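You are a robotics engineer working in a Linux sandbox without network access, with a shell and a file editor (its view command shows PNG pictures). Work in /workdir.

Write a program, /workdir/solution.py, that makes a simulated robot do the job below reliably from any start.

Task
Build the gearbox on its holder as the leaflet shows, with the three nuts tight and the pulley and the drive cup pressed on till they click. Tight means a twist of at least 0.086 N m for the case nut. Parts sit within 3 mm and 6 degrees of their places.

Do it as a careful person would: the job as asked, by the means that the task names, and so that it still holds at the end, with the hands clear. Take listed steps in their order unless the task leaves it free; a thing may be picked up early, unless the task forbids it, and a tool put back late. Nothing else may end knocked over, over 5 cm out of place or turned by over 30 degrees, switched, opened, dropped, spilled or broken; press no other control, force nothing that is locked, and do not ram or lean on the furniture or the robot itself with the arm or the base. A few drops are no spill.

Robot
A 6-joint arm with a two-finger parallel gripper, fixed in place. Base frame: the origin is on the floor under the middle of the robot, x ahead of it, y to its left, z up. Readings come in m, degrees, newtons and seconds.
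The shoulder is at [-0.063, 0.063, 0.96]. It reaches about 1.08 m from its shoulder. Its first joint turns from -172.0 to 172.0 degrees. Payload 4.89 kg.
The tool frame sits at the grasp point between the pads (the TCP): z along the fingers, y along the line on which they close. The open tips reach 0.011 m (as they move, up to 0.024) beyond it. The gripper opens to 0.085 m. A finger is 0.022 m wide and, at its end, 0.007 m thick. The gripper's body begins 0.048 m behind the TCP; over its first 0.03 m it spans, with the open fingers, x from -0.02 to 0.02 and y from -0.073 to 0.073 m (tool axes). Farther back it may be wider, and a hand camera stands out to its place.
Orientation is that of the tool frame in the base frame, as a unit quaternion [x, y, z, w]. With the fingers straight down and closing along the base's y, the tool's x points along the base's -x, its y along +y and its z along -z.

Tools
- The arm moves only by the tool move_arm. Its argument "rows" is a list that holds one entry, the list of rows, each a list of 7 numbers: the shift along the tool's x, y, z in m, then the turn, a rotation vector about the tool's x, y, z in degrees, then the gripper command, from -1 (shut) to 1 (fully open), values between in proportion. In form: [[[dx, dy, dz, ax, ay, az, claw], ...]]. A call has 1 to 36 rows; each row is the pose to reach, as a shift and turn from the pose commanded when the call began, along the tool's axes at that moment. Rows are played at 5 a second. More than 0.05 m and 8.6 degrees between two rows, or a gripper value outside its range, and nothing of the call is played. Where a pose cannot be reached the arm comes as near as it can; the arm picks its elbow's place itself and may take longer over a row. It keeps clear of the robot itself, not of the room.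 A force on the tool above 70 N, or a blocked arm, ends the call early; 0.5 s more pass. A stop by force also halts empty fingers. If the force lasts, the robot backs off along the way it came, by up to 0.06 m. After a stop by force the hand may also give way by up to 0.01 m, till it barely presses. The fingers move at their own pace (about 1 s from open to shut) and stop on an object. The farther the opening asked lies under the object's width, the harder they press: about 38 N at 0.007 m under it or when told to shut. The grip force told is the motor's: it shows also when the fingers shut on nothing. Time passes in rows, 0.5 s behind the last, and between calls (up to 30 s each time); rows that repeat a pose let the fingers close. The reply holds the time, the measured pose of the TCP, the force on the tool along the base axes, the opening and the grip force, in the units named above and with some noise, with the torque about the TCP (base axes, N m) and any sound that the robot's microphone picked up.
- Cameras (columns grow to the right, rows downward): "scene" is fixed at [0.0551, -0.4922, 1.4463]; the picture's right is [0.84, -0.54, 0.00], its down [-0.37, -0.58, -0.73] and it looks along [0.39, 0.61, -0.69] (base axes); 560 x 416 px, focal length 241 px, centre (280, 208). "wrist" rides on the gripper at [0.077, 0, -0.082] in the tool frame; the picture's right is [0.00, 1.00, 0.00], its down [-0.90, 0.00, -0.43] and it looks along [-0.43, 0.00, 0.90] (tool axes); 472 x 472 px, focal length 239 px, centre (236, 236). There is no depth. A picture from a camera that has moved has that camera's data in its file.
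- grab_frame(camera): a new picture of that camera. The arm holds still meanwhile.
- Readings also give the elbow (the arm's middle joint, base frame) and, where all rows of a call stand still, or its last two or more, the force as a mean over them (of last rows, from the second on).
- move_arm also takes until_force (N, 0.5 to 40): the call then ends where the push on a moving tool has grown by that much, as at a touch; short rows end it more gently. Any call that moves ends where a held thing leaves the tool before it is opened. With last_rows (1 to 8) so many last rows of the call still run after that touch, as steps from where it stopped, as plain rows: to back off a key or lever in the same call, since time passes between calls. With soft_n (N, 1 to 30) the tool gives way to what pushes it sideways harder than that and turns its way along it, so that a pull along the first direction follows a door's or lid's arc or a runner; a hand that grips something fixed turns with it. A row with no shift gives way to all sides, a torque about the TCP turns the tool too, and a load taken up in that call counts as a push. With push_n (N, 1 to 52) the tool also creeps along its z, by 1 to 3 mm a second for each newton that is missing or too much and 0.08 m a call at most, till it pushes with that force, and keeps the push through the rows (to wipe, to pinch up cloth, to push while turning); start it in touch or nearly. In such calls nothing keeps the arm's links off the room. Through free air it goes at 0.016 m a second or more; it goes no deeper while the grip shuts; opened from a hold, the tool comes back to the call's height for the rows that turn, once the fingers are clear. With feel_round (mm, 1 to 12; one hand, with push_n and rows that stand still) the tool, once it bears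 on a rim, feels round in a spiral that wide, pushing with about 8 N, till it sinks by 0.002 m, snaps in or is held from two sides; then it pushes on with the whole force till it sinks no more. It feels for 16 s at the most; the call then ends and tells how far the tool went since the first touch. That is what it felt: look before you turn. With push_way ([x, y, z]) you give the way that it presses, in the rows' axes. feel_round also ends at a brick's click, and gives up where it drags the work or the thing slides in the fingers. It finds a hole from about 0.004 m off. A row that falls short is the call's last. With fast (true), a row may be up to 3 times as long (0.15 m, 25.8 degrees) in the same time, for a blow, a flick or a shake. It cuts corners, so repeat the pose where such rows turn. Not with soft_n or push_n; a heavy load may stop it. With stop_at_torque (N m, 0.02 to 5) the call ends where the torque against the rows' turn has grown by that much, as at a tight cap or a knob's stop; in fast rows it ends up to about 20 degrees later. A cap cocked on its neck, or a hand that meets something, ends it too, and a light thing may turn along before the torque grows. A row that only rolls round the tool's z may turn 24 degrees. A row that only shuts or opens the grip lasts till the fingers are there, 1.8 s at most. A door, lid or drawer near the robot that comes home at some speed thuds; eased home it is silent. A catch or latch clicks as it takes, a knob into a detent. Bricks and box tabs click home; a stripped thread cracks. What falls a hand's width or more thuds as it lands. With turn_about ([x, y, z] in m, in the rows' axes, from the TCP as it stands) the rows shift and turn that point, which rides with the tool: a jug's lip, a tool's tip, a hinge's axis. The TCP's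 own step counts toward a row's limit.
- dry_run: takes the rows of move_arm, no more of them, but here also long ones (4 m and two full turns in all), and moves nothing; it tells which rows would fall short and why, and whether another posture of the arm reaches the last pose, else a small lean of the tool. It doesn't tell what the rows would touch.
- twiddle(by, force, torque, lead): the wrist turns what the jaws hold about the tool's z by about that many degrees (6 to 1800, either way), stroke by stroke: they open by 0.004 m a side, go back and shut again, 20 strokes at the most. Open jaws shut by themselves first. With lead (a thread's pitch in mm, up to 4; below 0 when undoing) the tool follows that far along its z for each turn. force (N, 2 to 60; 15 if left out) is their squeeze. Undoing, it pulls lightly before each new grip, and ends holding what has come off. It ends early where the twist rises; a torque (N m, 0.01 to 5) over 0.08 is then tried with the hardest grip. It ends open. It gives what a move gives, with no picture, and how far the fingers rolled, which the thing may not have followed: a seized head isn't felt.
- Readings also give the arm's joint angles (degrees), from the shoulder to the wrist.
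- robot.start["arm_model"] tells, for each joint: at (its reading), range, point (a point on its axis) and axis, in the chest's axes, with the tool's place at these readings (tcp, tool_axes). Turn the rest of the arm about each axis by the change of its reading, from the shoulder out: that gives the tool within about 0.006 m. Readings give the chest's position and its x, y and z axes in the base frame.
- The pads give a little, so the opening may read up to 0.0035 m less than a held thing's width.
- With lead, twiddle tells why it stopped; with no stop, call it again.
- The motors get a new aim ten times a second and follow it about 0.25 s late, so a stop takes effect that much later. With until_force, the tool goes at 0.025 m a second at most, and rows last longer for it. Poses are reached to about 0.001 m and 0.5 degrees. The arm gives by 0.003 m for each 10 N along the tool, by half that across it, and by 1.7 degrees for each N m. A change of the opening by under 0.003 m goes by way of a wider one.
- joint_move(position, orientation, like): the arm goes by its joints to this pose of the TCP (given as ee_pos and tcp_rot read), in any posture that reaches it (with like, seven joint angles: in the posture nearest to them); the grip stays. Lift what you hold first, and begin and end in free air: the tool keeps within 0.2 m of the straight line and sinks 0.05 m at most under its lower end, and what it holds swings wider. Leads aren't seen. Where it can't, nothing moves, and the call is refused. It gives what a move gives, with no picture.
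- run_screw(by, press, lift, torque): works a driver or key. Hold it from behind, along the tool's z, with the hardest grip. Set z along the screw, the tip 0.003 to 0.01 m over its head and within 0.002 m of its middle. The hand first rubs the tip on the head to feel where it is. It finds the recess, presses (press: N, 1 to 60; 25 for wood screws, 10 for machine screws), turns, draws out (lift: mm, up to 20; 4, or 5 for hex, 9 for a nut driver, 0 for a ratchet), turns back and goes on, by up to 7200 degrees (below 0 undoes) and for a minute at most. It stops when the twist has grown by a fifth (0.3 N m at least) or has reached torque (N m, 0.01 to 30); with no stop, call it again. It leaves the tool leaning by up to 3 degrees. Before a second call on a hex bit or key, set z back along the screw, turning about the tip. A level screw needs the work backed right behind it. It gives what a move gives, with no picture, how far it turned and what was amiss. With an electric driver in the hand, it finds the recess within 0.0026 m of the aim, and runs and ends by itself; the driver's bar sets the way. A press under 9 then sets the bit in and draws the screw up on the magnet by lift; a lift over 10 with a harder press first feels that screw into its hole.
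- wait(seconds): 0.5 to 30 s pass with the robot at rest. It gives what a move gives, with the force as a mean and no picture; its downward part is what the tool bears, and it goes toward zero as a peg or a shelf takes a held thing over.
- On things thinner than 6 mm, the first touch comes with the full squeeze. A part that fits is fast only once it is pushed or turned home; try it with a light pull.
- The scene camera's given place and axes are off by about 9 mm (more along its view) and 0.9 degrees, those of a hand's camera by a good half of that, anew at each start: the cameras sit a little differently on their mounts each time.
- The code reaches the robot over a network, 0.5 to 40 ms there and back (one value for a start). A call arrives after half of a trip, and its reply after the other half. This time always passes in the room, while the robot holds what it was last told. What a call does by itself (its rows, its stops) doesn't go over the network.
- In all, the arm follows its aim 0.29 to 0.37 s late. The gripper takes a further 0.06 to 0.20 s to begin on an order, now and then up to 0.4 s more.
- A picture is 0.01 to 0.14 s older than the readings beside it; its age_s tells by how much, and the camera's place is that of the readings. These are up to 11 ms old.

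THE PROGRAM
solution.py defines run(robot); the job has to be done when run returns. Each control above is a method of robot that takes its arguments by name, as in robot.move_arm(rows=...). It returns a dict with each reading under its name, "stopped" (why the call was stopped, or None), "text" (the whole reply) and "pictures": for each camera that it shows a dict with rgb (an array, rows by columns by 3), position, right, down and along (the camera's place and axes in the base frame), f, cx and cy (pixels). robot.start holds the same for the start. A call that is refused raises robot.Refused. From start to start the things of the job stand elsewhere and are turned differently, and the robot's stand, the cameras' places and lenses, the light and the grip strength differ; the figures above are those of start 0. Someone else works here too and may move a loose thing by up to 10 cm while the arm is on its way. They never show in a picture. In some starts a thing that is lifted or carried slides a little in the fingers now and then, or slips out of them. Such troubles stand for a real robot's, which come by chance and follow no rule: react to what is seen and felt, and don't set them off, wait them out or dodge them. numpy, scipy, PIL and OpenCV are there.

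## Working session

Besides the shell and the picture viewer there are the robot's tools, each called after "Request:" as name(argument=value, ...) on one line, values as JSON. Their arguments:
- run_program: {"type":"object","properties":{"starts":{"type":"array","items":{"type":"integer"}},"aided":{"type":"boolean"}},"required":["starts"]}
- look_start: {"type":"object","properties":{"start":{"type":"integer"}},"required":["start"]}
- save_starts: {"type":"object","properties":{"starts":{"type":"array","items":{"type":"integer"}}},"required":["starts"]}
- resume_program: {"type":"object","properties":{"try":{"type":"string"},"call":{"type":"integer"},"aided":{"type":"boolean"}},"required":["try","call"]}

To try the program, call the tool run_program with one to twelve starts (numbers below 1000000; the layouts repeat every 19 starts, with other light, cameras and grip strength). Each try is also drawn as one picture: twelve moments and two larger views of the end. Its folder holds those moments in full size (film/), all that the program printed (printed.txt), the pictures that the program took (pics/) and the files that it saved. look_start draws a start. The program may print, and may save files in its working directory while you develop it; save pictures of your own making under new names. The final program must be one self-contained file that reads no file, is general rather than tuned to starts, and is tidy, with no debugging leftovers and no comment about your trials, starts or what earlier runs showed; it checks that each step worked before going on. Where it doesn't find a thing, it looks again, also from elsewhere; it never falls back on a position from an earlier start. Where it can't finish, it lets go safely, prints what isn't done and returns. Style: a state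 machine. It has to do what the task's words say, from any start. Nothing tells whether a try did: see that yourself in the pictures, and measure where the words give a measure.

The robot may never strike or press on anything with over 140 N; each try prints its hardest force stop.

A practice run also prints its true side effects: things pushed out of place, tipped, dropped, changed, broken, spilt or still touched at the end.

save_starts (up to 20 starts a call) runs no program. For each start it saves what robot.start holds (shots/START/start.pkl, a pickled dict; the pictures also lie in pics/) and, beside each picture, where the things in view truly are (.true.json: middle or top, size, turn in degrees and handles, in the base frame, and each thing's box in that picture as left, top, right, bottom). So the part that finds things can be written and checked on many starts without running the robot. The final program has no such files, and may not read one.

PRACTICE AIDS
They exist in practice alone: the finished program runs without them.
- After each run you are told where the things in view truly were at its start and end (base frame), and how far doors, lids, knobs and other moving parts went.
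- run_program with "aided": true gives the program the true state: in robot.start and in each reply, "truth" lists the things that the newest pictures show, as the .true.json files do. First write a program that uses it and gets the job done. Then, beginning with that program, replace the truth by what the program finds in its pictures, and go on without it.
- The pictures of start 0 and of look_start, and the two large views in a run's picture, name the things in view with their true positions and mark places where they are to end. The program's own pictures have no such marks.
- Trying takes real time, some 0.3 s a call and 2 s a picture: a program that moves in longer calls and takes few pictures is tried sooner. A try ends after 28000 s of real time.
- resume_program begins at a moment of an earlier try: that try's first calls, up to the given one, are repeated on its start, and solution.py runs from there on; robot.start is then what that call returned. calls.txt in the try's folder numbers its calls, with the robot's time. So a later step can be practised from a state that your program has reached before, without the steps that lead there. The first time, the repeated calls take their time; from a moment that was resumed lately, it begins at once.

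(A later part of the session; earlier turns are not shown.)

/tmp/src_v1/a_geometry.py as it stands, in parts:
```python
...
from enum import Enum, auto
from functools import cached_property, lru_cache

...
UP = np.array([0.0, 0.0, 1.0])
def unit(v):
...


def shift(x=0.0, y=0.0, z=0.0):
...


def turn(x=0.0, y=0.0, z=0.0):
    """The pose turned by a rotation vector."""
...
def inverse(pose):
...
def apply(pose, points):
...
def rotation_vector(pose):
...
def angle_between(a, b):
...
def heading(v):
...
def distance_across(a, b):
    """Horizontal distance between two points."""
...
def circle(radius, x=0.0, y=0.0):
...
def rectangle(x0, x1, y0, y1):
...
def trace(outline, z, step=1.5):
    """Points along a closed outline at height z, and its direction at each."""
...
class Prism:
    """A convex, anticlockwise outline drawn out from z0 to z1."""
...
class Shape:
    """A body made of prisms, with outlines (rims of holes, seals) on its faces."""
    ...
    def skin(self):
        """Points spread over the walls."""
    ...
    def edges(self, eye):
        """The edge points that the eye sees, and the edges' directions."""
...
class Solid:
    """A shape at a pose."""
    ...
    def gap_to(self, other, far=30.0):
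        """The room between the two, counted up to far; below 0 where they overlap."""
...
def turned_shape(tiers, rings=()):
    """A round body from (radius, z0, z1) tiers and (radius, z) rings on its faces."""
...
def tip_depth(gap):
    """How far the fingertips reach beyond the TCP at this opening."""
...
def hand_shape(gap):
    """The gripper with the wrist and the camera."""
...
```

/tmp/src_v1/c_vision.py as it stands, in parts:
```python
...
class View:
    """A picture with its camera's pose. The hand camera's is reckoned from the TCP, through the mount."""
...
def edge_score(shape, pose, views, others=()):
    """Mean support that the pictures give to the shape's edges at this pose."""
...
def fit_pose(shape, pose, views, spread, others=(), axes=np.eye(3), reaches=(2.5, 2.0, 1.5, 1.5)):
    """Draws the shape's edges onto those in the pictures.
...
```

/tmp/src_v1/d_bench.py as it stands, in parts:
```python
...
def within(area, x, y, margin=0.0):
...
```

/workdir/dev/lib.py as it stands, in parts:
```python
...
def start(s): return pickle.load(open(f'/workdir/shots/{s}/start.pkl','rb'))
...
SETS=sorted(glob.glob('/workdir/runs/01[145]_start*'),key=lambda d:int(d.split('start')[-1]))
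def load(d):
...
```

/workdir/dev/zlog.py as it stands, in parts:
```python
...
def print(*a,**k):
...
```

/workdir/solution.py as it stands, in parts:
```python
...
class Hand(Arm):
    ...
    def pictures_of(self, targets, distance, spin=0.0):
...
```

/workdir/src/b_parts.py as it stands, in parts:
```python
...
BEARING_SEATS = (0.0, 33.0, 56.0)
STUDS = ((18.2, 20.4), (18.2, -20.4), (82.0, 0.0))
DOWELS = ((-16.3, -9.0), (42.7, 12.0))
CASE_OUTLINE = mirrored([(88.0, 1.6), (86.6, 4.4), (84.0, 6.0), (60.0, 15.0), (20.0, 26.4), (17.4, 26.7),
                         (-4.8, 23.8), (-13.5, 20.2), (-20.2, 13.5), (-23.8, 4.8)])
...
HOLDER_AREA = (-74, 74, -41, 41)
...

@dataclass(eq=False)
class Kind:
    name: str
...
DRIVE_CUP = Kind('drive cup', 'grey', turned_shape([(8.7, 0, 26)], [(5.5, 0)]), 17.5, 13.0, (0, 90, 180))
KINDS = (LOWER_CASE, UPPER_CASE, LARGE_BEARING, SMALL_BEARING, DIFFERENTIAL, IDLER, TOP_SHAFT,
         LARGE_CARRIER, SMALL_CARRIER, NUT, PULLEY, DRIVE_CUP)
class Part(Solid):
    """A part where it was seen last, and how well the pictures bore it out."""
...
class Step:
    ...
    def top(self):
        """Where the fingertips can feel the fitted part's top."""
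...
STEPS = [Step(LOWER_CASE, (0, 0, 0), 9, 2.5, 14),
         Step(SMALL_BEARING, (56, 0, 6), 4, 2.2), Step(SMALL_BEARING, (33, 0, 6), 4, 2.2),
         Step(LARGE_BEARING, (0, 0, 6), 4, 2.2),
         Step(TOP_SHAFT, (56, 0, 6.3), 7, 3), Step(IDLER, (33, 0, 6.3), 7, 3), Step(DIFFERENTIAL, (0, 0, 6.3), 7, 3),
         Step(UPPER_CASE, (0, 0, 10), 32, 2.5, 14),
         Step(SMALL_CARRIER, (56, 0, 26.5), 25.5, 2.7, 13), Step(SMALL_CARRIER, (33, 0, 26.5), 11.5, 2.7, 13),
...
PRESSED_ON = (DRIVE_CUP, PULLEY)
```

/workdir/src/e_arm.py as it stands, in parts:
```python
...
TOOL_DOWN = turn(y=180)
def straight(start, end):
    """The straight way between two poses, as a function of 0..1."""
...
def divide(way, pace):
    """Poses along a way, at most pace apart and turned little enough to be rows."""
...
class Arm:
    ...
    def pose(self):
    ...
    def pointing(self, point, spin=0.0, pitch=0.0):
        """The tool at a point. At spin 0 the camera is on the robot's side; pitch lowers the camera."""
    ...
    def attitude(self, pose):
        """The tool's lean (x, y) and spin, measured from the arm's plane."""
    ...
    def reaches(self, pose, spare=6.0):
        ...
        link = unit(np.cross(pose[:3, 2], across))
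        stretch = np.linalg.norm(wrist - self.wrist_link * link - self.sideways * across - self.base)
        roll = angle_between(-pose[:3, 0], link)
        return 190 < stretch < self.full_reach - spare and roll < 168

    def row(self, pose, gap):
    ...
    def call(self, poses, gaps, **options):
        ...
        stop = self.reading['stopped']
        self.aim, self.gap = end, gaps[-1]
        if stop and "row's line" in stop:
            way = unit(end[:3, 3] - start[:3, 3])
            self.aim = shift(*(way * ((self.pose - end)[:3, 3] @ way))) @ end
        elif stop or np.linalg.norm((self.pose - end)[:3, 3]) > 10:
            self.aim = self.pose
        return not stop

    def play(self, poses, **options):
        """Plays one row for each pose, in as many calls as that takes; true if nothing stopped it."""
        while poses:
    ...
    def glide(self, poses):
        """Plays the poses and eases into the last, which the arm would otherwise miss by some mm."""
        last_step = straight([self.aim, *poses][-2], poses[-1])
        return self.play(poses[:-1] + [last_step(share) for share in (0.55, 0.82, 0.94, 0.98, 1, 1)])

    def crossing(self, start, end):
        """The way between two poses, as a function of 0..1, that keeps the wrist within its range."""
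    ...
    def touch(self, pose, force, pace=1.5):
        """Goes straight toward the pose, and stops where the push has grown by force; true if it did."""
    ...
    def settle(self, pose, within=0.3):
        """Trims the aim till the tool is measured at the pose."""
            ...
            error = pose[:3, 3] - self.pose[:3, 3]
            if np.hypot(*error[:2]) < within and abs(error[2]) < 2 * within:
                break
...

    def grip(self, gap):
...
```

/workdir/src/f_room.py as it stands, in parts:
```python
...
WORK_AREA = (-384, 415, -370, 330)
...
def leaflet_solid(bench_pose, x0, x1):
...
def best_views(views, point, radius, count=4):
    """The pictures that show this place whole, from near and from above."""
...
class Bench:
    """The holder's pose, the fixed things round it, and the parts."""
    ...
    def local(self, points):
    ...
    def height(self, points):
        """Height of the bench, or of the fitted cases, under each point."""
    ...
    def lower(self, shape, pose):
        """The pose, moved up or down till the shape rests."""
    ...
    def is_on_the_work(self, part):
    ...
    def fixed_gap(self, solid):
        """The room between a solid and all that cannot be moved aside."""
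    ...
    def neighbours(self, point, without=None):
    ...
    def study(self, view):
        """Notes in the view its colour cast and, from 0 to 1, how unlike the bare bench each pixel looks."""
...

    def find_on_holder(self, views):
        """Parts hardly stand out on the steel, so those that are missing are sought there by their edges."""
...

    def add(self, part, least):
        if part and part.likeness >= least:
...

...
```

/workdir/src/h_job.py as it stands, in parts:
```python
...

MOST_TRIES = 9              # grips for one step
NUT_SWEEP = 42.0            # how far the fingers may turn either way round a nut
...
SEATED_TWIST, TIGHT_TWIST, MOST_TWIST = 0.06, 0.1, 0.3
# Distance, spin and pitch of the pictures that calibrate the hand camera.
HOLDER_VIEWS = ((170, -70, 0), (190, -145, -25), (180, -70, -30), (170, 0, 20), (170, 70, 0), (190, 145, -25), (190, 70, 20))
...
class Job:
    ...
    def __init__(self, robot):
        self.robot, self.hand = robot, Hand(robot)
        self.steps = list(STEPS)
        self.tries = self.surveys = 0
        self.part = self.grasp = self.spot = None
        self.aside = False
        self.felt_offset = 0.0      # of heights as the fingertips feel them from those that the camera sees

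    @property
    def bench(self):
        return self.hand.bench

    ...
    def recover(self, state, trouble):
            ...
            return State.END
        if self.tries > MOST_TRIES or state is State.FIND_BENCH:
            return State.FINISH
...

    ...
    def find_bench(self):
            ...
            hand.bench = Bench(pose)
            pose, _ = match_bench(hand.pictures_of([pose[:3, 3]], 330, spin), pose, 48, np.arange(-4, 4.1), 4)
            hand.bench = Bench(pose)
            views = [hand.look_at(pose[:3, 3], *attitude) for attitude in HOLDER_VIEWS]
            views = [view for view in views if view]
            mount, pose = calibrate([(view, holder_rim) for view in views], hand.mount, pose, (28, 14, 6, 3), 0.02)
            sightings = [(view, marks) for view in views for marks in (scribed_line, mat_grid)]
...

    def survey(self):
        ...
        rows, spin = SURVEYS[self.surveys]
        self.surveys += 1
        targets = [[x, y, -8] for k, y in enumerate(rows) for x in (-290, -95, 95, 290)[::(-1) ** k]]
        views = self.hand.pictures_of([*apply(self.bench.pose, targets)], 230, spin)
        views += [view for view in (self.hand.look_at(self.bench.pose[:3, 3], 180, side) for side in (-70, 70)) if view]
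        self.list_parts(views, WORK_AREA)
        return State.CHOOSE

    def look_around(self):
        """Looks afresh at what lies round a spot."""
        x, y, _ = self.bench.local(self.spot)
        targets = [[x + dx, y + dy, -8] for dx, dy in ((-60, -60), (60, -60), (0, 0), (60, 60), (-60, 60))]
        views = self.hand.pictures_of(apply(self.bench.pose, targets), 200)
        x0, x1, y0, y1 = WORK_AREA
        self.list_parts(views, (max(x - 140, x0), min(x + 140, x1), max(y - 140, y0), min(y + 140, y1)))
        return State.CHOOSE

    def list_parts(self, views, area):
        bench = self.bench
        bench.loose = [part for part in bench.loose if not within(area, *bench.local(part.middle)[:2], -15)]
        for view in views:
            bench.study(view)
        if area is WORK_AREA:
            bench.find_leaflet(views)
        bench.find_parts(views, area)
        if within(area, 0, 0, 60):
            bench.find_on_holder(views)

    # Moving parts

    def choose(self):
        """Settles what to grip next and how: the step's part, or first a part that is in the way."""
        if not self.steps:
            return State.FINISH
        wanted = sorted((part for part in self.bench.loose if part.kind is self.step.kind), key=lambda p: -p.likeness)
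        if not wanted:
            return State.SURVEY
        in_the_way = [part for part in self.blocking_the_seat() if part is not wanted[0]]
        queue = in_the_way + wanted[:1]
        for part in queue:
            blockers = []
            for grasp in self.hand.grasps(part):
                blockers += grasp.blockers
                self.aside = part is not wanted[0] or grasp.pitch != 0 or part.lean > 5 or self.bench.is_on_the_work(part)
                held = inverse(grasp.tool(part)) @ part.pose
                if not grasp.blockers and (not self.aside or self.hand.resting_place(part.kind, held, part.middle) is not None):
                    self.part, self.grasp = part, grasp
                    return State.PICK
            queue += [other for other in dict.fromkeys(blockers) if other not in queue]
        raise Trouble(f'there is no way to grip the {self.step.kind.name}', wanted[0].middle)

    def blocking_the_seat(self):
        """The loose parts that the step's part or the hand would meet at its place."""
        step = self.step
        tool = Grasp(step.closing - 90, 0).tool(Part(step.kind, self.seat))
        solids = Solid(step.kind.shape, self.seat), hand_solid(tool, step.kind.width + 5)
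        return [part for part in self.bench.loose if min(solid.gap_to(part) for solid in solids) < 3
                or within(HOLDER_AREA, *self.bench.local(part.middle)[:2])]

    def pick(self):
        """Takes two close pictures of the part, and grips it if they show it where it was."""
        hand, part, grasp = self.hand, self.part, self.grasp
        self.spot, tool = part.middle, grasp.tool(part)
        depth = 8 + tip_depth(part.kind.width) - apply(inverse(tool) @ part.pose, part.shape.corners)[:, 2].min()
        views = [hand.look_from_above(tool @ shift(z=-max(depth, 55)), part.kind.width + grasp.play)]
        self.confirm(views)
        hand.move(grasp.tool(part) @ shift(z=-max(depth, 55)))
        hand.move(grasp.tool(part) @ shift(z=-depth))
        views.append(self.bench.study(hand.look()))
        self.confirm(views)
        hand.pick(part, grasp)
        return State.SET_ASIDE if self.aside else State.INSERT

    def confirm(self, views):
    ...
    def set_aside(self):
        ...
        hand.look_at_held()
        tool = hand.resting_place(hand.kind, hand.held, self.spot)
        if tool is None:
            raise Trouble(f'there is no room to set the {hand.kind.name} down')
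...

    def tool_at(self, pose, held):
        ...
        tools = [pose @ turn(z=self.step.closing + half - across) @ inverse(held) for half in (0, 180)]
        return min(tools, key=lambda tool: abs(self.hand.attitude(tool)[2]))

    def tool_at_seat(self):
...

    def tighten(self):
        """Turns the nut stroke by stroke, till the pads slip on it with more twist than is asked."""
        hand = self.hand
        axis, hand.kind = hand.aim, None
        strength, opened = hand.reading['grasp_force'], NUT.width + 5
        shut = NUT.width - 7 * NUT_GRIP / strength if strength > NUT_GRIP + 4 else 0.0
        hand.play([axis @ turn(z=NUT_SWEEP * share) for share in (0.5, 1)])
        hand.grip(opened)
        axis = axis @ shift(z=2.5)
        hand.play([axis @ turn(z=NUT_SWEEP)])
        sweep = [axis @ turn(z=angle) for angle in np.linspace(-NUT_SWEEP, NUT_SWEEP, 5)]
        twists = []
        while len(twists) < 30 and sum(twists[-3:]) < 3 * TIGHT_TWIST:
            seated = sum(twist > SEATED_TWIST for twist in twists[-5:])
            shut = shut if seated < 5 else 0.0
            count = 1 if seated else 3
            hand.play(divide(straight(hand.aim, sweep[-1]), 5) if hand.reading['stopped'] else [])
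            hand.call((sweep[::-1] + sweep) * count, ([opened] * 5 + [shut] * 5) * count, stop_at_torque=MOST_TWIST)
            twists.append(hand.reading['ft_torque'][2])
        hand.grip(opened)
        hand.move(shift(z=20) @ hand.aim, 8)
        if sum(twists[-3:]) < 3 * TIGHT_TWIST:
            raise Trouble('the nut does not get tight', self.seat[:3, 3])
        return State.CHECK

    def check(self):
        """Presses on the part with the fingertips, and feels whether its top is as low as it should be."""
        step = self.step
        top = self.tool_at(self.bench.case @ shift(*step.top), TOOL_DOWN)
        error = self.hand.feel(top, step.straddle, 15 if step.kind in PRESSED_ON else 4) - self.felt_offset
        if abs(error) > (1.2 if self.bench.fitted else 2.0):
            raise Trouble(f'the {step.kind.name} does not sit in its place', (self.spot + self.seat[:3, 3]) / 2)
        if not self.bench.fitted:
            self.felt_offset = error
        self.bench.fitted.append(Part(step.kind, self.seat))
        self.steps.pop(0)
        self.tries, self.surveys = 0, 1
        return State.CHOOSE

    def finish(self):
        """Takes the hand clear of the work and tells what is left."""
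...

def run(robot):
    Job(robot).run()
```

```bash
cd /workdir; rm -rf /tmp/src_v2; cp -r src /tmp/src_v2; python - <<'E'
import re
def sub(path, old, new, count=1):
    s=open(path).read()
    assert old in s, (path, old[:60])
    open(path,'w').write(s.replace(old,new,count))

# ---- parts
p='src/b_parts.py'
s=open(p).read()
a=s.index('@dataclass(eq=False)\nclass Kind:'); b=s.index('KINDS = (')
s=s[:a]+'''@dataclass(frozen=True)
class Band:
    """A stretch of a part's height that the pads can grip."""
    width: float
    z0: float
    z1: float


@dataclass(eq=False)
class Kind:
    name: str
    colour: str
    shape: Shape
    bands: list             # it is fitted by the first
    grip_z: float           # height of the fingertips over its foot when it is fitted
    leans: tuple = (0,)     # the tilts of its axis at which it can rest
    grip_x: float = 0.0
    is_round: bool = True

    @property
    def width(self):
        return self.bands[0].width

    @property
    def radius(self):
        """Half its width, seen from above."""
        return float(self.shape.high[1])


def both_faces(radii, height):
    return [(r, z) for r in radii for z in (0, height)]


def case(name, height, studs, holes, grip_z):
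    shape = Shape([Prism(CASE_OUTLINE, 0, height), *studs], [(circle(*hole), height) for hole in holes])
    return Kind(name, 'grey', shape, [Band(53.5, 0, height)], grip_z, grip_x=18.2, is_round=False)


def bearing(name, radius, rings):
    shape = turned_shape([(radius, 0, 6.7)], both_faces(rings, 6.7))
    return Kind(name, 'grey', shape, [Band(2 * radius, 0, 6.7)], 3.2, (0, 90))


def gear(name, radius, shaft, height, leans):
    shape = turned_shape([(shaft, 0, 6.5), (radius, 6.5, 16.5), (shaft, 16.5, height - 1),
                          (shaft - 0.9, height - 1, height)])
    return Kind(name, 'grey', shape, [Band(2 * shaft, 16.5, height - 1), Band(2 * radius, 6.5, 16.5)], 18.8, leans)


def carrier(name, bore, body, flange):
    shape = turned_shape([(body, 0, 5.5), (flange, 5.5, 12)], [(flange - 3.6, 12), *both_faces((bore,), 12)])
    return Kind(name, 'purple', shape, [Band(2 * flange + 0.2, 5.5, 12)], 6.5, (0, 90, 180))


LOWER_CASE = case('lower case', 10, [Prism(circle(2, x, y), 10, 41) for x, y in STUDS],
                  [*zip((12.9, 8.9, 8.9), BEARING_SEATS), *((3.6, x, y) for x, y in DOWELS)], 2.0)
UPPER_CASE = case('upper case', 22, [], [*zip((12.3, 8.3, 8.3), BEARING_SEATS), *((2.4, x, y) for x, y in STUDS)], 6.0)
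LARGE_BEARING = bearing('large bearing', 12, (10.5, 7.4, 6.1))
SMALL_BEARING = bearing('small bearing', 8, (4.2,))
DIFFERENTIAL = gear('differential gear', 19.4, 5, 45, (0, 29, 90, 115))
IDLER = gear('idler gear', 13.2, 3.5, 31, (0, 37, 90, 122))
TOP_SHAFT = gear('top shaft', 9.4, 3.5, 45, (0, 50, 95))
LARGE_CARRIER = carrier('large carrier', 6.1, 11.5, 14.1)
SMALL_CARRIER = carrier('small carrier', 4.4, 7.6, 10.1)
NUT = Kind('case nut', 'red', turned_shape([(5.7, 0, 6), (7.8, 6, 15)], both_faces((2.3,), 15)),
           [Band(15.6, 6, 15)], 7.5, (0, 90, 180))
PULLEY = Kind('belt pulley', 'red', turned_shape([(12, 0, 1), (10.5, 1, 11.8), (12, 11.8, 12.8)], both_faces((4,), 12.8)),
              [Band(24, 0, 12.8)], 2.5, (0, 90))
DRIVE_CUP = Kind('drive cup', 'grey', turned_shape([(8.7, 0, 26)], [(5.5, 0)]), [Band(17.5, 0, 26)], 13.0, (0, 90, 180))
'''+s[b:]
s=s.replace('4, 2.2)','4, 2.9)')
open(p,'w').write(s)

# ---- arm
p='src/e_arm.py'
sub(p,'''        stretch = np.linalg.norm(wrist - self.wrist_link * link - self.sideways * across - self.base)
        roll = angle_between(-pose[:3, 0], link)
        return 190 < stretch < self.full_reach - spare and roll < 168
''','''        forearm_end = wrist - self.wrist_link * link
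        stretch = np.linalg.norm(forearm_end - self.sideways * across - self.base)
        roll = angle_between(-pose[:3, 0], link)
        return 190 < stretch < self.full_reach - spare and roll < 168 and forearm_end[2] > pose[2, 3] + 85
''')
sub(p,'''        self.aim, self.gap = end, gaps[-1]
        if stop and "row's line" in stop:
            way = unit(end[:3, 3] - start[:3, 3])
            self.aim = shift(*(way * ((self.pose - end)[:3, 3] @ way))) @ end
        elif stop or np.linalg.norm((self.pose - end)[:3, 3]) > 10:
            self.aim = self.pose
        return not stop
''','''        self.aim, self.gap = end, gaps[-1]
        miss = inverse(end) @ self.pose
        ran = not stop and np.linalg.norm(miss[:3, 3]) < 10 and np.linalg.norm(rotation_vector(miss)) < 6
        if stop and "row's line" in stop:
            way = unit(end[:3, 3] - start[:3, 3])
            self.aim = shift(*(way * ((self.pose - end)[:3, 3] @ way))) @ end
        elif not ran or 'push_n' in options:
            self.aim = self.pose
        return ran
''')
sub(p,'''        return self.play(poses[:-1] + [last_step(share) for share in (0.55, 0.82, 0.94, 0.98, 1, 1)])
''','''        ran = self.play(poses[:-1] + [last_step(share) for share in (0.55, 0.82, 0.94, 0.98, 1, 1)])
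        drift = (self.pose - self.aim)[:3, 3]
        if np.linalg.norm(drift) > 1.5:
            self.aim = shift(*drift) @ self.aim
        return ran
''')
sub(p,"abs(error[2]) < 2 * within:","abs(error[2]) < 0.6:")
E
grep -n "short" -r runs/01[78]*/dev.txt | head; python - <<'E'
import pickle,glob,re,collections
c=collections.Counter()
for d in glob.glob('/workdir/runs/01[678]*'):
    D=pickle.load(open(d+'/dev.pkl','rb'))
    for n,name,opts,rows,o in D['calls']:
        c[re.sub(r'[\d.]+','N',str(o['stopped']))]+=1
        for l in o['text'].split('\n'):
            k=l.split(':')[0]
            if k not in('time','ee_pos','tcp_rot','force','ft_torque','gripper_width','grasp_force','joint angles','elbow','chest position','chest axes') and not l.startswith('stopped'): c['TEXT '+re.sub(r'-?[\d.]+','N',l)[:110]]+=1
for k,v in c.most_common(): print(v,k)
E
```

```text
9100 TEXT joints allow a turn about the tool's z of: [N, N]
8625 None
1311 TEXT mean force: [N, N, N]
386 stopped in row N: the force on the tool changed by as much as was asked; the commanded pose now lies on the row's line, as far along as the tool got
115 TEXT the tool went since the first touch: [N, N, N]
59 stopped in row N: the torque grew by the amount asked; the commanded pose is now the measured one
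24 stopped in row N: it sank and bears again, or is held from two sides; the commanded pose is now the measured one
14 TEXT heard: snap
6 stopped in row N: the held thing left the tool; the commanded pose is now the measured one
3 TEXT out of reach, approached as far as the arm can: row N (row N: joint N at its end (N is at the shoulder); short
```

```bash
cd /workdir; cat > src/g_hand.py <<'E'

# ---------------------------------------------------------------- the hand

WIDE_OPEN = 85.0
CARRYING_HEIGHT = 50.0      # of fingertips and held parts over the holder's top
MOST_LEAN = 62.0            # of the tool, where it takes a part up or sets it down
# The pitches at which grips are sought, in this order, with the least length that the pads must cover.
PITCHES = (((0, 10, 20), 2.5), ((30, 45, 60), 2.5), ((75, 90, 105), 2.5), ((120, 135, 150), 2.5),
           ((0, 15, 30, 90, 165, 180), 0.5))


class Trouble(Exception):
    """Something did not go as planned; place is where to look again."""

    def __init__(self, what, place=None):
        super().__init__(what)
        self.place = place


class Slip(Trouble):
    """The held part has left the fingers."""


def hand_solid(tool, gap):
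    return Solid(hand_shape(round(gap)), tool)


def resting_lean(kind, pitch):
    """The most upright lean at which a part that is held at this pitch can be set down."""
    return next((lean for lean in kind.leans if abs(pitch) - lean < MOST_LEAN), kind.leans[-1])


@lru_cache(maxsize=None)
def fingertip_places(kind, band, pitch):
    """Where the fingertips can be, in the part's xz plane, best first; and how much of the band the pads cover."""
    axes = (turn(y=-pitch) @ TOOL_DOWN)[:3, :3]
    tips = np.array([[x, 0, z] for x in range(-24, 25, 2) for z in np.arange(band.z0 - 16, band.z1 + 16)])

    def inside_pads(points):
        x, _, z = np.moveaxis((points - tips[:, None]) @ axes, -1, 0)
        return np.minimum(11 - np.abs(x), -z)

    cover = np.clip(inside_pads(np.arange(band.z0 + 0.25, band.z1, 0.5)[:, None] * UP) / 2, 0, 1).sum(1) / 2
    wider = kind.shape.skin[np.abs(kind.shape.skin[:, 1]) > band.width / 2 + 0.6]
    up = turn(y=-np.sign(pitch) * resting_lean(kind, pitch))[:3, 2]
    room = np.minimum(tips @ up - 11 * abs(axes[:, 0] @ up) - (kind.shape.corners @ up).min(),
                      -inside_pads(wider).max(1, initial=-9))
    middle = np.abs((0.5 * (band.z0 + band.z1) * UP - tips) @ axes[:, 0])
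    order = np.argsort(0.1 * middle - np.minimum(cover, 12) - 0.5 * np.minimum(room, 4))
    order = order[(room[order] > 1.5) & (cover[order] > 0)]
    return tips[order], cover[order]


@dataclass(eq=False)
class Grasp:
    """A way to grip a part. At pitch 0 the tool is in line with it and comes from its top."""
    band: Band
    closing: float          # heading of the line on which the fingers close
    pitch: float
    tips: np.ndarray        # where the middle of the fingertips lies from the part's foot
    cover: float = None     # length of the band that the pads cover; None for the grip by which the part is fitted
    play: float = 14.0      # how much wider than the band the fingers come down
    blockers: tuple = ()

    @classmethod
    def for_fitting(cls, kind, closing):
        return cls(kind.bands[0], closing, 0, kind.grip_z * UP)

    def frame(self, part):
        """The part's frame, turned about its axis till y is the line on which the fingers close."""
        line, (across, axis) = turn(z=self.closing)[:3, 0], part.pose[:3, 1:3].T
        across = unit(line - (line @ axis) * axis) if part.kind.is_round else across * np.sign(across @ line)
        frame = part.pose @ shift(part.kind.grip_x)
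        frame[:3, :3] = np.stack([np.cross(across, axis), across, axis], axis=1)
        return frame

    def tool(self, part):
        return (self.frame(part) @ shift(*self.tips) @ turn(y=-self.pitch) @ TOOL_DOWN
                @ shift(z=-tip_depth(self.band.width)))


class Hand(Arm):
    """Plans and makes the hand's moves among the things on the bench, and takes its pictures."""

    def __init__(self, robot):
        super().__init__(robot)
        self.bench = None
        self.kind = self.band = self.held = None    # the part in the fingers, its band, and its pose in the tool frame
        picture = robot.start['pictures']['wrist']
        lens = np.multiply(picture['position'], 1000)
        self.mount = shift(*apply(inverse(View(picture, tool=self.pose).nominal), lens))
        self.lens = apply(inverse(self.pose), lens)

    def solids(self, tool, gap):
        """The hand and what it holds."""
        if self.kind is None:
            return [hand_solid(tool, gap)]
        return [hand_solid(tool, self.band.width), Solid(self.kind.shape, tool @ self.held)]

    def is_free(self, tool, gap, room):
        return self.reaches(tool) and all(self.bench.gap(solid) >= room for solid in self.solids(tool, gap))

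    def clearance(self, tool, gap):
        """How high the hand and what it holds are over the holder's top."""
        return min(apply(s.pose, s.shape.corners)[:, 2].min() for s in self.solids(tool, gap)) - self.bench.top

    # Moving

    def call(self, poses, gaps, **options):
        try:
            ran = super().call(poses, gaps, **options)
        except self.robot.Refused as refusal:
            raise Trouble(f'a move was refused: {refusal}') from refusal
        if self.kind and self.width < max(self.band.width - 6, 0.35 * self.band.width):
            name, self.kind = self.kind.name, None
            raise Slip(f'the {name} slipped out of the fingers', self.pose[:3, 3])
        return ran

    def move(self, pose, pace=20.0):
        """Goes straight to the pose."""
        if not self.glide(divide(straight(self.aim, pose), pace)):
            raise Trouble(f"a move fell short: {self.reading['stopped']}", self.pose[:3, 3])

    def route(self, goal, gap):
        """The way up, and the way across and down to the goal, at the least height that clears everything."""
        start = self.aim
        floor = min(pose[2, 3] - self.clearance(pose, gap) for pose in (start, goal)) + CARRYING_HEIGHT
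        for z in floor + np.arange(0, 240, 12):
            up, over = (shift(z=max(0, z - pose[2, 3])) @ pose for pose in (start, goal))
            across = divide(self.crossing(up, over), 25 if self.kind else 40)
            if all(self.bench.gap(solid) > 5 for pose in [up, *across] for solid in self.solids(pose, gap)):
                rise = divide(straight(start, up), 25) + [up] if up[2, 3] > start[2, 3] + 1 else []
                sink = [over] + divide(straight(over, goal), 25) if over[2, 3] > goal[2, 3] + 1 else []
                return rise, across + sink
        raise Trouble('there is no free way for the hand')

    def travel(self, goal, gap=None):
        """Goes to the goal over everything. The fingers take their new opening once they are clear."""
        gap = self.gap if gap is None else gap
        for _ in range(3):
            rise, onward = self.route(goal, gap)
            if gap != self.gap:
                self.play(rise)
                rise, self.gap = [], gap
            if self.glide(rise + onward):
                return
        raise Trouble(f"a move fell short: {self.reading['stopped']}", self.pose[:3, 3])

    # Looking

    def look(self):
        picture = self.robot.grab_frame(camera='wrist')['pictures']['wrist']
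        return View(picture, self.mount, self.pose, self.width)

    def look_at(self, target, distance, spin=0.0, pitch=0.0):
        """A picture of the target, from the free pose nearest to the one asked; None if there is none."""
        sight = shift(*-(self.lens + distance * turn(y=-10)[:3, 2]))
        for other_spin in (spin, 0):
            for lean in sorted(range(-40, 50, 5), key=lambda lean: abs(lean - pitch)):
                tool = self.pointing(target, other_spin, lean) @ sight
                if self.reaches(tool, 15) and self.clearance(tool, WIDE_OPEN) > CARRYING_HEIGHT + 5 \
                        and self.is_free(tool, WIDE_OPEN, 18):
                    self.travel(tool, WIDE_OPEN)
                    return self.look()
        return self.look_at(target, distance + 50, spin, pitch) if distance < 330 else None

    def pictures(self, wishes):
        """The pictures that can be taken, for rows of look_at's arguments."""
        return [view for view in (self.look_at(*wish) for wish in wishes) if view]

    def look_from_above(self, tool, gap):
        """A picture from this tool pose, with the camera moved toward its axis where there is room."""
        poses = [tool @ shift(x, y) for x, y in ((-60, 0), (-30, 45), (-30, -45), (-30, 0))]
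        self.travel(next((pose for pose in poses if self.is_free(pose, gap, 10)), tool), gap)
        return self.bench.study(self.look())

    # Gripping

    def grasps(self, part):
        """The ways to grip the part that the arm can manage, best first."""
        kind, axis = part.kind, part.pose[:3, 2]
        first, step = (heading(axis) + 90, 15) if kind.is_round else (heading(part.pose[:3, 1]), 180)
        closings = [c for c in first + np.arange(0, 360, step) if abs(turn(z=c)[:3, 0] @ axis) < 0.49]
        yield from self.ranked([[Grasp.for_fitting(kind, closing)] for closing in closings], part)
        for pitches, least in PITCHES:
            yield from self.ranked([self.depths(part, band, closing, pitch, least) for band in kind.bands
                                    for closing in closings for pitch in {*pitches, *np.negative(pitches)}], part)

    def depths(self, part, band, closing, pitch, least):
        """The best such grasp whose fingertips keep off the bench, and two that reach less deep."""
        grasp = Grasp(band, closing, pitch, 0 * UP)
        tool = grasp.tool(part)
        if angle_between(tool[:3, 2], -UP) > MOST_LEAN or not self.reaches(tool, -20):
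            return
        tips, covers = fingertip_places(part.kind, band, pitch)
        centres = apply(grasp.frame(part), tips)
        rim = rectangle(-11, 11, -band.width / 2 - 9, band.width / 2 + 9)
        corners = centres[:, None] + rim @ tool[:3, :2].T
        usable = (covers > least) & ((corners[..., 2] - self.bench.height(corners)).min(1) > min(least, 1.3))
        reach = centres @ tool[:3, 2]
        for _ in range(3):
            if usable.any():
                best = usable.argmax()
                yield Grasp(band, closing, pitch, tips[best], covers[best])
                usable &= reach < reach[best] - 1.5

    def ranked(self, families, part):
        """The first grasp of each family that can be done, the least costly first."""
        rated = []
        for family in families:
            costs = ((self.rate(grasp, part), grasp) for grasp in family)
            rated += islice((pair for pair in costs if pair[0] is not None), 1)
        return [grasp for _, grasp in sorted(rated, key=lambda pair: pair[0])]

    def rate(self, grasp, part):
        """Sets the grasp's play and blockers and gives its cost; None if it cannot be done."""
        tool, width = grasp.tool(part), grasp.band.width
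        lean, stops = angle_between(tool[:3, 2], -UP), (tool, tool @ shift(z=-55), shift(z=CARRYING_HEIGHT + 20) @ tool)
        if lean > MOST_LEAN or not all(map(self.reaches, stops)):
            return None
        for grasp.play in (14.0, 7.0):
            hands = [hand_solid(tool, width + play) for play in (grasp.play, 0)]
            room = min(map(self.bench.fixed_gap, hands))
            gaps = {other: hands[0].gap_to(other) for other in self.bench.loose if other is not part}
            grasp.blockers = tuple(other for other, gap in gaps.items() if gap < 2)
            if room > 0.5 and not grasp.blockers:
                break
        if room < 0.5 or hands[0].gap_to(part) < 1:
            return None
        spare = min(self.bench.fixed_gap(hand_solid(tool @ shift(z=-back), width + grasp.play)) for back in (12, 55))
        if spare < 0.5:
            return None
        later_lean = abs(grasp.pitch) - resting_lean(part.kind, grasp.pitch)
        return ((lean ** 2 + later_lean ** 2) / 60 + 40 * abs(tool[2, 1]) + 0.03 * abs(self.attitude(tool)[2])
                - 3 * min(grasp.cover or 8, 8) - grasp.play - 2 * min(spare, 10, *gaps.values()) + 100 * len(grasp.blockers))

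    def pick(self, part, grasp):
        """From just over the part: goes down, grips it and lifts it off."""
        tool = grasp.tool(part)
        depth = (inverse(tool) @ self.pose)[2, 3]
        self.move(tool @ shift(z=depth), 10)
        self.settle(tool @ shift(z=depth), 0.5)
        if self.touch(self.aim @ shift(z=-depth), 6, 3) and (inverse(tool) @ self.pose)[2, 3] < -1.5:
            self.move(tool @ shift(z=depth), 8)
            raise Trouble(f'the fingers met something beside the {part.kind.name}', part.middle)
        self.settle(tool, 0.5)
        self.grip(0)
        if not -4 < self.width - grasp.band.width < 2.5:
            self.grip(grasp.band.width + grasp.play)
            self.move(tool @ shift(z=depth), 8)
            raise Trouble(f'the fingers did not close on the {part.kind.name}', part.middle)
        self.bench.loose.remove(part)
        self.kind, self.band = part.kind, grasp.band
        self.held = squared(inverse(self.pose) @ part.pose, part.kind, grasp.band)
        self.move(shift(z=12) @ self.aim, 4)

    def look_at_held(self):
        """Corrects the held part's pose by a picture of it."""
        view, tool = self.look(), self.pose
        spread = [2, 0.3, 0.2, 0.3, 0.3, 0.3 if self.kind.is_round else 3]
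        pose = fit_pose(self.kind.shape, tool @ self.held, [view], spread, axes=tool[:3, :3])
        self.held = inverse(tool) @ pose

    def let_go(self):
        """Opens a little and draws back till the fingers are clear of the part."""
        part = Part(self.kind, self.pose @ self.held)
        self.kind = None
        self.grip(self.band.width + 5)
        inside = tip_depth(self.band.width) - apply(self.held, part.shape.corners)[:, 2].min()
        self.move(self.aim @ shift(z=-5), 2.5)
        self.move(self.aim @ shift(z=-inside - 3), 8)
        return part

    def feel(self, top, gap, force):
        """Brings the fingertips down on a top face, given as a tool pose; how much higher it is than that."""
        tool = top @ shift(z=-tip_depth(gap))
        over = shift(z=max(self.bench.top + CARRYING_HEIGHT - top[2, 3], 9)) @ tool
        self.travel(over, gap)
        if over[2, 3] < tool[2, 3] + 10 or not self.touch(shift(z=7) @ tool, force, 5):
            self.touch(shift(z=-5) @ tool, force)
        return self.pose[2, 3] - tool[2, 3]

    def resting_place(self, kind, band, held, lean, near):
        """A tool pose that sets such a part down in the open, at this lean; None if there is none."""
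        if abs(angle_between(held[:3, 2], -UP) - lean) > MOST_LEAN + 3:
            return None
        grid = [apply(self.bench.pose, [x, y, 0]) for x in range(-260, 261, 40) for y in (-230, -190, -150, -70, 0, 70, 140)]
        grid.sort(key=lambda point: distance_across(point, near) + 0.5 * distance_across(point, self.bench.pose[:3, 3]))
        for point in grid:
            for tool in self.tools_at(kind, held, point, lean):
                if self.reaches(tool, 25) and self.reaches(shift(z=80) @ tool, 25) \
                        and all(self.bench.gap(hand_solid(tool @ shift(z=-back), band.width + 5)) > 0.8 for back in (0, 35)):
                    return tool
        return None

    def tools_at(self, kind, held, point, lean):
        """The tool poses that set the part down at a point, if that is level and has room round it.

        Those come first in which the tool, now or for the next grip, leans across the arm's plane.
        """
        yard = Solid(turned_shape([(kind.shape.radius + 22, 2.5, 45)]), shift(*point[:2], self.bench.height(point)))
        level = np.ptp(self.bench.height(point + trace(circle(kind.shape.radius + 4), 0)[0])) == 0
        above = self.pointing(point + 100 * UP)
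        if not level or self.bench.gap(yard) <= 0 or not self.reaches(above, 20) \
                or self.bench.leaflet.gap_to(hand_solid(shift(z=-70) @ above, 85)) < 10:
            return []
        rest = turn(y=lean) @ turn(z=-heading(inverse(held)[:3, 2])) @ shift(*-kind.shape.middle)
        tools = [self.bench.lower(kind.shape, shift(*point) @ turn(z=h) @ rest) @ inverse(held) for h in range(0, 360, 20)]
        best_spin = 90 if angle_between(held[:3, 2], -UP) > 25 else 0
        return sorted(tools, key=lambda tool: abs(abs(self.attitude(tool)[2]) - best_spin))


def squared(held, kind, band):
    """The held pose once the pads have centred the part and turned its axis into their plane."""
    axis, pivot = held[:3, 2], apply(held, [kind.grip_x, 0, band.z0])
    pivot += axis * np.clip((tip_depth(band.width) * UP - pivot) @ axis, 0, band.z1 - band.z0)
    swing = unit(np.cross(axis, axis * [1, 0, 1])) * angle_between(axis, axis * [1, 0, 1])
    return shift(pivot[0], 0, pivot[2]) @ turn(*swing) @ shift(*-pivot) @ held
E
sed -i 's/^from functools import cached_property, lru_cache/from functools import cached_property, lru_cache\nfrom itertools import islice/' src/a_geometry.py
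```

```text
(no output)
```

```bash
cd /workdir; python - <<'E'
def sub(path, old, new, count=1):
    s=open(path).read()
    assert old in s, (path, old[:60])
    open(path,'w').write(s.replace(old,new,count))
def between(path,a,b,new):
    s=open(path).read(); i=s.index(a); j=s.index(b,i)
    open(path,'w').write(s[:i]+new+s[j:])
p='src/h_job.py'
between(p,'MOST_TRIES = 9','# Distance, spin','''MOST_TRIES = 14             # troubles and extra grips for one step
NUT_SWEEP = 42.0            # how far the fingers may turn either way round a nut
NUT_GRIP = 28.0             # N; at this grip the pads slip on a nut at about twice the twist that is asked
SEATED_TWIST, TIGHT_TWIST, MOST_TWIST = 0.06, 0.095, 0.3
''')
between(p,'        self.steps = list(STEPS)','    @property','''        self.steps = list(STEPS)
        self.doubts = []
        self.tries = self.surveys = self.tightenings = 0
        self.part = self.grasp = self.spot = None
        self.aside = False          # whether the part that is gripped next is only to be set down elsewhere
        self.felt = False           # whether the step's place has just been felt
        self.felt_offset = 0.0      # of heights as the fingertips feel them from those that the camera sees

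''')
sub(p,"if self.tries > MOST_TRIES or state is State.FIND_BENCH:","if state is State.FIND_BENCH or self.tries > MOST_TRIES + 3:")
sub(p,"hand.pictures_of([pose[:3, 3]], 330, spin)","hand.pictures([(pose[:3, 3], 330, spin)])")
sub(p,'''            views = [hand.look_at(pose[:3, 3], *attitude) for attitude in HOLDER_VIEWS]
            views = [view for view in views if view]
''','''            views = hand.pictures((pose[:3, 3], *attitude) for attitude in HOLDER_VIEWS)
''')
between(p,"        self.surveys += 1","    def list_parts",'''        self.surveys += 1
        self.felt = False
        targets = [[x, y, -8] for k, y in enumerate(rows) for x in (-290, -95, 95, 290)[::(-1) ** k]]
        views = self.hand.pictures((target, 230, spin) for target in apply(self.bench.pose, targets))
        self.list_parts(views, WORK_AREA)
        return State.CHOOSE

    def look_around(self):
        """Looks afresh at what lies round a spot."""
        x, y, _ = self.bench.local(self.spot)
        targets = [[x + dx, y + dy, -8] for dx, dy in ((-60, -60), (60, -60), (0, 0), (60, 60), (-60, 60))]
        views = self.hand.pictures((target, 200) for target in apply(self.bench.pose, targets))
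        x0, x1, y0, y1 = WORK_AREA
        self.list_parts(views, (max(x - 140, x0), min(x + 140, x1), max(y - 140, y0), min(y + 140, y1)))
        return State.CHOOSE

''')
between(p,"    def list_parts","    # Moving parts",'''    def list_parts(self, views, area):
        """Lists anew the loose parts in an area; where some are missing, it also looks closely at the holder."""
        bench = self.bench
        bench.loose = [part for part in bench.loose if not within(area, *bench.local(part.middle)[:2], -15)]
        for view in views:
            bench.study(view)
        if area is WORK_AREA:
            bench.find_leaflet(views)
        bench.find_parts(views, area)
        if bench.missing() and within(area, 0, 0, 60):
            close = self.hand.pictures((bench.pose[:3, 3] + 10 * UP, 160, spin, 15) for spin in (-135, -45, 45, 135))
            bench.find_on_holder(views + [bench.study(view) for view in close])

''')
between(p,"    def choose(self):","    def pick(self):",'''    def choose(self):
        """Settles what comes next: as a rule the step's part, else a search for it."""
        if not self.steps or self.tries > MOST_TRIES:
            return State.FINISH
        wanted = sorted((part for part in self.bench.loose if part.kind is self.step.kind), key=lambda p: -p.likeness)
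        lost, placed = self.step.kind in self.bench.missing(), any(map(self.is_at_seat, wanted))
        if placed and self.tightenings or not self.felt and (placed or lost and self.tries):
            return State.CHECK
        if not wanted or lost and self.surveys < len(SURVEYS) - 1:
            return State.SURVEY
        self.plan_grip(wanted[0])
        return State.PICK

    def is_at_seat(self, part):
        return (part.kind is self.step.kind and part.lean < 12
                and distance_across(part.middle, apply(self.seat, part.shape.middle)) < 3)

    def plan_grip(self, wanted):
        """Settles what to grip next and how: the wanted part, or first one that is in the way."""
        queue = [part for part in self.blocking_the_seat() if part is not wanted] + [wanted]
        for part in queue:
            blockers = []
            for grasp in self.hand.grasps(part):
                blockers += grasp.blockers
                self.aside = part is not wanted or bool(grasp.cover) or part.lean > 5 or self.bench.is_on_the_work(part)
                if not grasp.blockers and (not self.aside or self.can_set_down(part, grasp)):
                    self.part, self.grasp = part, grasp
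                    return
            queue += [other for other in dict.fromkeys(blockers) if other not in queue]
        raise Trouble(f'there is no way to grip the {wanted.kind.name}', wanted.middle)

    def can_set_down(self, part, grasp):
        held, lean = inverse(grasp.tool(part)) @ part.pose, resting_lean(part.kind, grasp.pitch)
        return self.hand.resting_place(part.kind, grasp.band, held, lean, part.middle) is not None

    def blocking_the_seat(self):
        """The loose parts that the step's part or the hand would meet at its place."""
        step, fitted = self.step, Part(self.step.kind, self.seat)
        tool = Grasp.for_fitting(step.kind, heading(self.seat[:3, 0]) + step.closing).tool(fitted)
        solids = fitted, hand_solid(tool, step.kind.width + 5)
        return [part for part in self.bench.loose if min(solid.gap_to(part) for solid in solids) < 3
                or within(HOLDER_AREA, *self.bench.local(part.middle)[:2])]

''')
sub(p,'''        depth = 8 + tip_depth(part.kind.width) - apply(inverse(tool) @ part.pose, part.shape.corners)[:, 2].min()
        views = [hand.look_from_above(tool @ shift(z=-max(depth, 55)), part.kind.width + grasp.play)]
''','''        depth = 8 + tip_depth(grasp.band.width) - apply(inverse(tool) @ part.pose, part.shape.corners)[:, 2].min()
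        views = [hand.look_from_above(tool @ shift(z=-max(depth, 55)), grasp.band.width + grasp.play)]
''')
sub(p,'''        hand.pick(part, grasp)
''','''        hand.pick(part, grasp)
        self.felt = False
''')
between(p,"        tool = hand.resting_place(hand.kind","        if tool is None",'''        tools = (hand.resting_place(hand.kind, hand.band, hand.held, lean, self.spot) for lean in hand.kind.leans)
        tool = next((tool for tool in tools if tool is not None), None)
''')
sub(p,'''        return min(tools, key=lambda tool: abs(self.hand.attitude(tool)[2]))
''','''        now, *spins = (self.hand.attitude(tool)[2] for tool in (self.hand.aim, *tools))
        return tools[np.argmin(np.abs(spins) + 0.2 * np.abs(np.subtract(spins, now)))]
''')
between(p,"    def tighten(self):","def run(robot)",'''    def tighten(self):
        """Runs the nut down with quick strokes, till a slow one meets more twist than is asked."""
        hand, opened = self.hand, NUT.width + 5
        axis = self.tool_at(self.seat, shift(z=tip_depth(NUT.width) + 8.7) @ TOOL_DOWN)
        self.tightenings += 1
        if hand.kind:
            hand.kind = None
            hand.play([hand.aim @ turn(z=NUT_SWEEP * share) for share in (0.5, 1)])
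            hand.grip(opened)
        else:
            hand.travel(shift(z=18) @ axis, opened)
        hand.touch(axis, 6, 3)
        hand.settle(axis)
        axis, grip, tight = hand.aim, NUT_GRIP, False
        for _ in range(12):
            if self.strokes(axis, grip, 4, 21, SEATED_TWIST):
                tight = self.strokes(axis, grip, 1, 4, TIGHT_TWIST)
                if tight:
                    break
                grip *= 1.15
        self.strokes(axis, grip, 1, 21, MOST_TWIST)
        hand.grip(opened)
        hand.move(shift(z=14) @ hand.aim, 8)
        self.doubts = [step for step in self.doubts if step is not self.step] + [self.step] * (not tight)
        return State.CHECK

    def strokes(self, axis, grip, count, pace, twist):
        """Turns the nut by so many strokes, at pace degrees a row; true if that much twist stopped them."""
        hand, opened = self.hand, NUT.width + 5
        shut = NUT.width - 7 * grip / hand.strength if hand.strength > grip + 4 else 0.0

        def sweep(start, end, step, gap):
            angles = np.linspace(start, end, 1 + int(np.ceil(abs(end - start) / step)))
            return [(axis @ turn(z=angle), gap) for angle in angles]

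        now = heading((inverse(axis) @ hand.aim)[:3, 0])
        forward, back = sweep(-NUT_SWEEP, NUT_SWEEP, pace, shut), sweep(NUT_SWEEP, -NUT_SWEEP, 21, opened)
        hand.call(*zip((hand.aim, opened), *sweep(now, -NUT_SWEEP, 21, opened), forward[0]))
        hand.call(*zip(*forward[1:], *(back + forward) * (count - 1)), stop_at_torque=twist)
        return 'torque grew' in str(hand.reading['stopped'])

    def check(self):
        """Presses on the part with the fingertips, and feels whether its top is as low as it should be."""
        step, bench = self.step, self.bench
        top = self.tool_at(bench.case @ shift(*step.top), TOOL_DOWN)
        error = self.hand.feel(top, step.straddle, 15 if step.kind in PRESSED_ON else 4) - self.felt_offset
        tolerance, self.felt = 1.6 if bench.fitted else 2.0, True
        unfinished = error > tolerance or not self.tightenings or step in self.doubts
        if step.kind is NUT and -tolerance < error < 6.5 and unfinished and self.tightenings < 3:
            return State.TIGHTEN
        if abs(error) > tolerance:
            raise Trouble(f'the {step.kind.name} does not sit in its place', self.seat[:3, 3])
        if not bench.fitted:
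            self.felt_offset = error
        bench.loose = [part for part in bench.loose if not self.is_at_seat(part)]
        bench.fitted.append(Part(step.kind, self.seat))
        self.steps.pop(0)
        self.tries, self.surveys, self.tightenings, self.felt = 0, 1, 0, False
        return State.CHOOSE

    def finish(self):
        """Tells what is left, sets down what the hand holds, and takes the hand clear of the work."""
        hand = self.hand
        left = [f'Not shown to be tight: {step}' for step in self.doubts] + [f'Not done: {step}' for step in self.steps]
        print('\\n'.join(left) or 'The gearbox is built.')
        if hand.kind:
            hand.touch(shift(z=-hand.clearance(hand.aim, 0) - 12) @ hand.aim, 3, 3)
            hand.let_go()
        hand.travel(hand.pointing(apply(self.bench.pose, [0, -120, 200])), WIDE_OPEN)
        return State.END


''')
p='src/g_hand.py'
sub(p,"        picture = robot.start['pictures']['wrist']\n","        self.strength = 38.0                        # N, of the hardest grip\n        picture = robot.start['pictures']['wrist']\n")
sub(p,"        self.kind, self.band = part.kind, grasp.band\n","        self.kind, self.band, self.strength = part.kind, grasp.band, self.reading['grasp_force']\n")
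p='src/f_room.py'
between(p,"    def find_on_holder","    def add(",'''    def missing(self):
        """The kinds of which fewer parts are known than the gearbox has."""
        known = [part.kind for part in self.loose + self.fitted]
        return [kind for kind in KINDS if known.count(kind) < sum(step.kind is kind for step in STEPS)]

    def find_on_holder(self, views):
        """Parts hardly stand out on the steel, so those that are missing are sought there by their edges."""
        seeds = apply(self.pose, [[x, y, 0] for x in (-56, -19, 19, 56) for y in (-20, 20)])
        for kind in self.missing():
            part = self.identify([kind], seeds, 28, views, 0.5) if kind.is_round else None
            if part and edge_score(kind.shape, part.pose, best_views(views, part.middle, kind.radius),
                                   self.neighbours(part.middle)) > 0.42:
                self.add(part, 0)

''')
E
cat > dev/t_plan.py <<'E'
exec(open('/workdir/dev/lib.py').read())
import os
def setup(d):
    D=pickle.load(open(d+'/log.pkl','rb'))
    h,L,lf=pickle.load(open(d+'/found.pkl','rb'))
    class R: start=D['start']
    job=Job(R); b=job.hand.bench=Bench(h); b.leaflet=leaflet_solid(h,*lf); K={k.name:k for k in KINDS}
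    b.loose=[Part(K[n],p,l) for n,p,l in L]
    return job,b
def advance(job,b,out):
    """one grip; true if the part was fitted"""
    wanted=sorted((p for p in b.loose if p.kind is job.step.kind),key=lambda p:-p.likeness)[0]
    job.plan_grip(wanted)
    p,g=job.part,job.grasp; b.loose.remove(p); held=squared(inverse(g.tool(p))@p.pose,p.kind,g.band)
    if job.aside:
        tool=next(t for t in (job.hand.resting_place(p.kind,g.band,held,l,p.middle) for l in p.kind.leans) if t is not None)
        q=Part(p.kind,tool@held,p.likeness); b.loose.append(q)
        out.append(f"aside {p.kind.name} {b.local(p.middle).round()} lean {p.lean:.0f} w{g.band.width} p{g.pitch} tips {g.tips[::2]} c{g.cover or 0:.1f} -> {b.local(q.middle).round()} lean {q.lean:.0f}")
        return False
    if g.play<14: out.append(f'{p.kind.name} play {g.play}')
    b.fitted.append(Part(p.kind,job.seat)); job.steps.pop(0); return True
if __name__=='__main__':
  for d in [SETS[int(i)] for i in sys.argv[1:]] or SETS:
    job,b=setup(d); out=[]; t=time.time(); n=0; N=len(b.loose)
    while job.steps and n<40:
        n+=1
        try: advance(job,b,out)
        except Trouble as e: out.append(f'TROUBLE {e}'); b.loose.remove([p for p in b.loose if p.kind is job.step.kind][0]); job.steps.pop(0)
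    print(d.split('_')[-1],N,f'{time.time()-t:.0f}s',*['\n     '+o for o in out],flush=True)
E
ls runs/*/found.pkl | wc -l; (python dev/t_plan.py 0 1 2 3 4 5 6 7 8 9 > /tmp/p1.txt 2>&1 &  python dev/t_plan.py 10 11 12 13 14 15 16 17 18 19 20 21 > /tmp/p2.txt 2>&1; wait); cat /tmp/p1.txt /tmp/p2.txt
```

```text
19
start0 16 9s
start1 16 10s 
     aside differential gear [-31. 107.  17.] lean 28 w10 p0 tips [ 0.  18.8] c0.0 -> [-140.    0.   14.] lean 0
start2 16 12s 
     aside differential gear [-250.   62.   15.] lean 29 w10 p0 tips [ 0.  18.8] c0.0 -> [-220.    0.   14.] lean 0 
     aside upper case [171.  86.   3.] lean 1 w53.5 p10 tips [0 9] c12.0 -> [ 140. -190.    1.] lean 0 
     aside case nut [270.  14.  -1.] lean 0 w15.6 p30 tips [8 9] c8.9 -> [140.   0.  -0.] lean 0 
     aside belt pulley [208. -92.  -2.] lean 0 w24 p10 tips [8. 4.] c9.4 -> [140. -70.  -2.] lean 0
start3 16 12s 
     aside differential gear [-288.  160.   15.] lean 0 w38.8 p30 tips [8.  9.5] c9.9 -> [-180.    0.   14.] lean 0 
     aside large carrier [-118.  154.   -2.] lean 0 w28.4 p10 tips [2.  4.5] c6.4 -> [-20. 140.  -2.] lean 0 
     aside case nut [-229.  171.   -1.] lean 0 w15.6 p20 tips [8 8] c8.7 -> [-140.    0.   -0.] lean 0
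start4 16 5s
start5 16 7s 
     aside differential gear [-42. -39.  22.] lean 0 w10 p0 tips [ 0.  18.8] c0.0 -> [ -20. -150.   12.] lean 0 
     aside small bearing [-35. -32.   3.] lean 0 w16 p0 tips [0.  3.2] c0.0 -> [-100.  -70.   -5.] lean 0 
     aside top shaft [28. -3. 22.] lean 0 w7.0 p0 tips [ 0.  18.8] c0.0 -> [140. 140.  14.] lean 0
start6 16 5s
start7 16 5s 
     aside upper case [279.  89.   3.] lean 1 w53.5 p20 tips [-2 10] c10.2 -> [ 180. -190.    1.] lean 0
start8 16 5s
start9 16 6s 
     aside small bearing [-262.  152.   -5.] lean 0 w16 p-30 tips [-8.  7.] c3.0 -> [-180.    0.   -5.] lean 0 
     aside differential gear [-249.   62.   14.] lean 29 w10 p0 tips [ 0.  18.8] c0.0 -> [-220.    0.   14.] lean 0 
     aside case nut [-192.  163.   -1.] lean 0 w15.6 p10 tips [2 5] c8.9 -> [-140.    0.   -0.] lean 0
start10 16 12s 
     aside differential gear [-276.  149.   15.] lean 0 w10 p20 tips [ 0.  30.5] c12.4 -> [-180.  -70.   14.] lean 0 
     aside case nut [-194.  164.   -1.] lean 0 w15.6 p10 tips [2 5] c8.9 -> [-140.    0.   -0.] lean 0
start11 16 12s 
     aside differential gear [ 44. -10.  23.] lean 0 w10 p0 tips [ 0.  18.8] c0.0 -> [  60. -150.   12.] lean 0 
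     aside small carrier [162. 164.  -2.] lean 0 w20.4 p10 tips [2.  4.5] c6.4 -> [140. 140.  -2.] lean 0 
     aside case nut [236. 136.  -1.] lean 0 w15.6 p10 tips [2 5] c8.9 -> [180.  70.  -0.] lean 0
start12 16 9s
start13 16 10s 
     aside large bearing [-157.  159.   -5.] lean 0 w24 p10 tips [8. 4.] c2.9 -> [-20. 140.  -5.] lean 0 
     aside differential gear [-232.  145.   15.] lean 29 w10 p45 tips [ 0.  30.5] c12.0 -> [-140.    0.   14.] lean 0
start14 16 6s 
     aside small carrier [135. 151.  -2.] lean 0 w20.4 p10 tips [2.  4.5] c6.4 -> [ 20. 140.  -2.] lean 0
start15 16 4s
start16 16 6s 
     aside differential gear [-96. -50.  15.] lean 30 w10 p0 tips [ 0.  18.8] c0.0 -> [-140.  -70.   14.] lean 0
start17 16 5s 
     aside belt pulley [-174.  181.   -2.] lean 0 w24 p20 tips [8. 6.] c8.9 -> [-20. 140.  -2.] lean 0
start18 16 6s 
     aside idler gear [34.  6. 16.] lean 0 w7.0 p0 tips [ 0.  18.8] c0.0 -> [100. -70.   8.] lean 0 
     aside differential gear [-284.  119.   15.] lean 29 w10 p20 tips [ 0.  30.5] c12.4 -> [-220.    0.   14.] lean 0
Traceback (most recent call last):
  File "/workdir/dev/t_plan.py", line 24, in <module>
    job,b=setup(d); out=[]; t=time.time(); n=0; N=len(b.loose)
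          ~~~~~^^^
  File "/workdir/dev/t_plan.py", line 5, in setup
    h,L,lf=pickle.load(open(d+'/found.pkl','rb'))
                       ~~~~^^^^^^^^^^^^^^^^^^^^^
FileNotFoundError: [Errno 2] No such file or directory: '/workdir/runs/015_start24/found.pkl'
```

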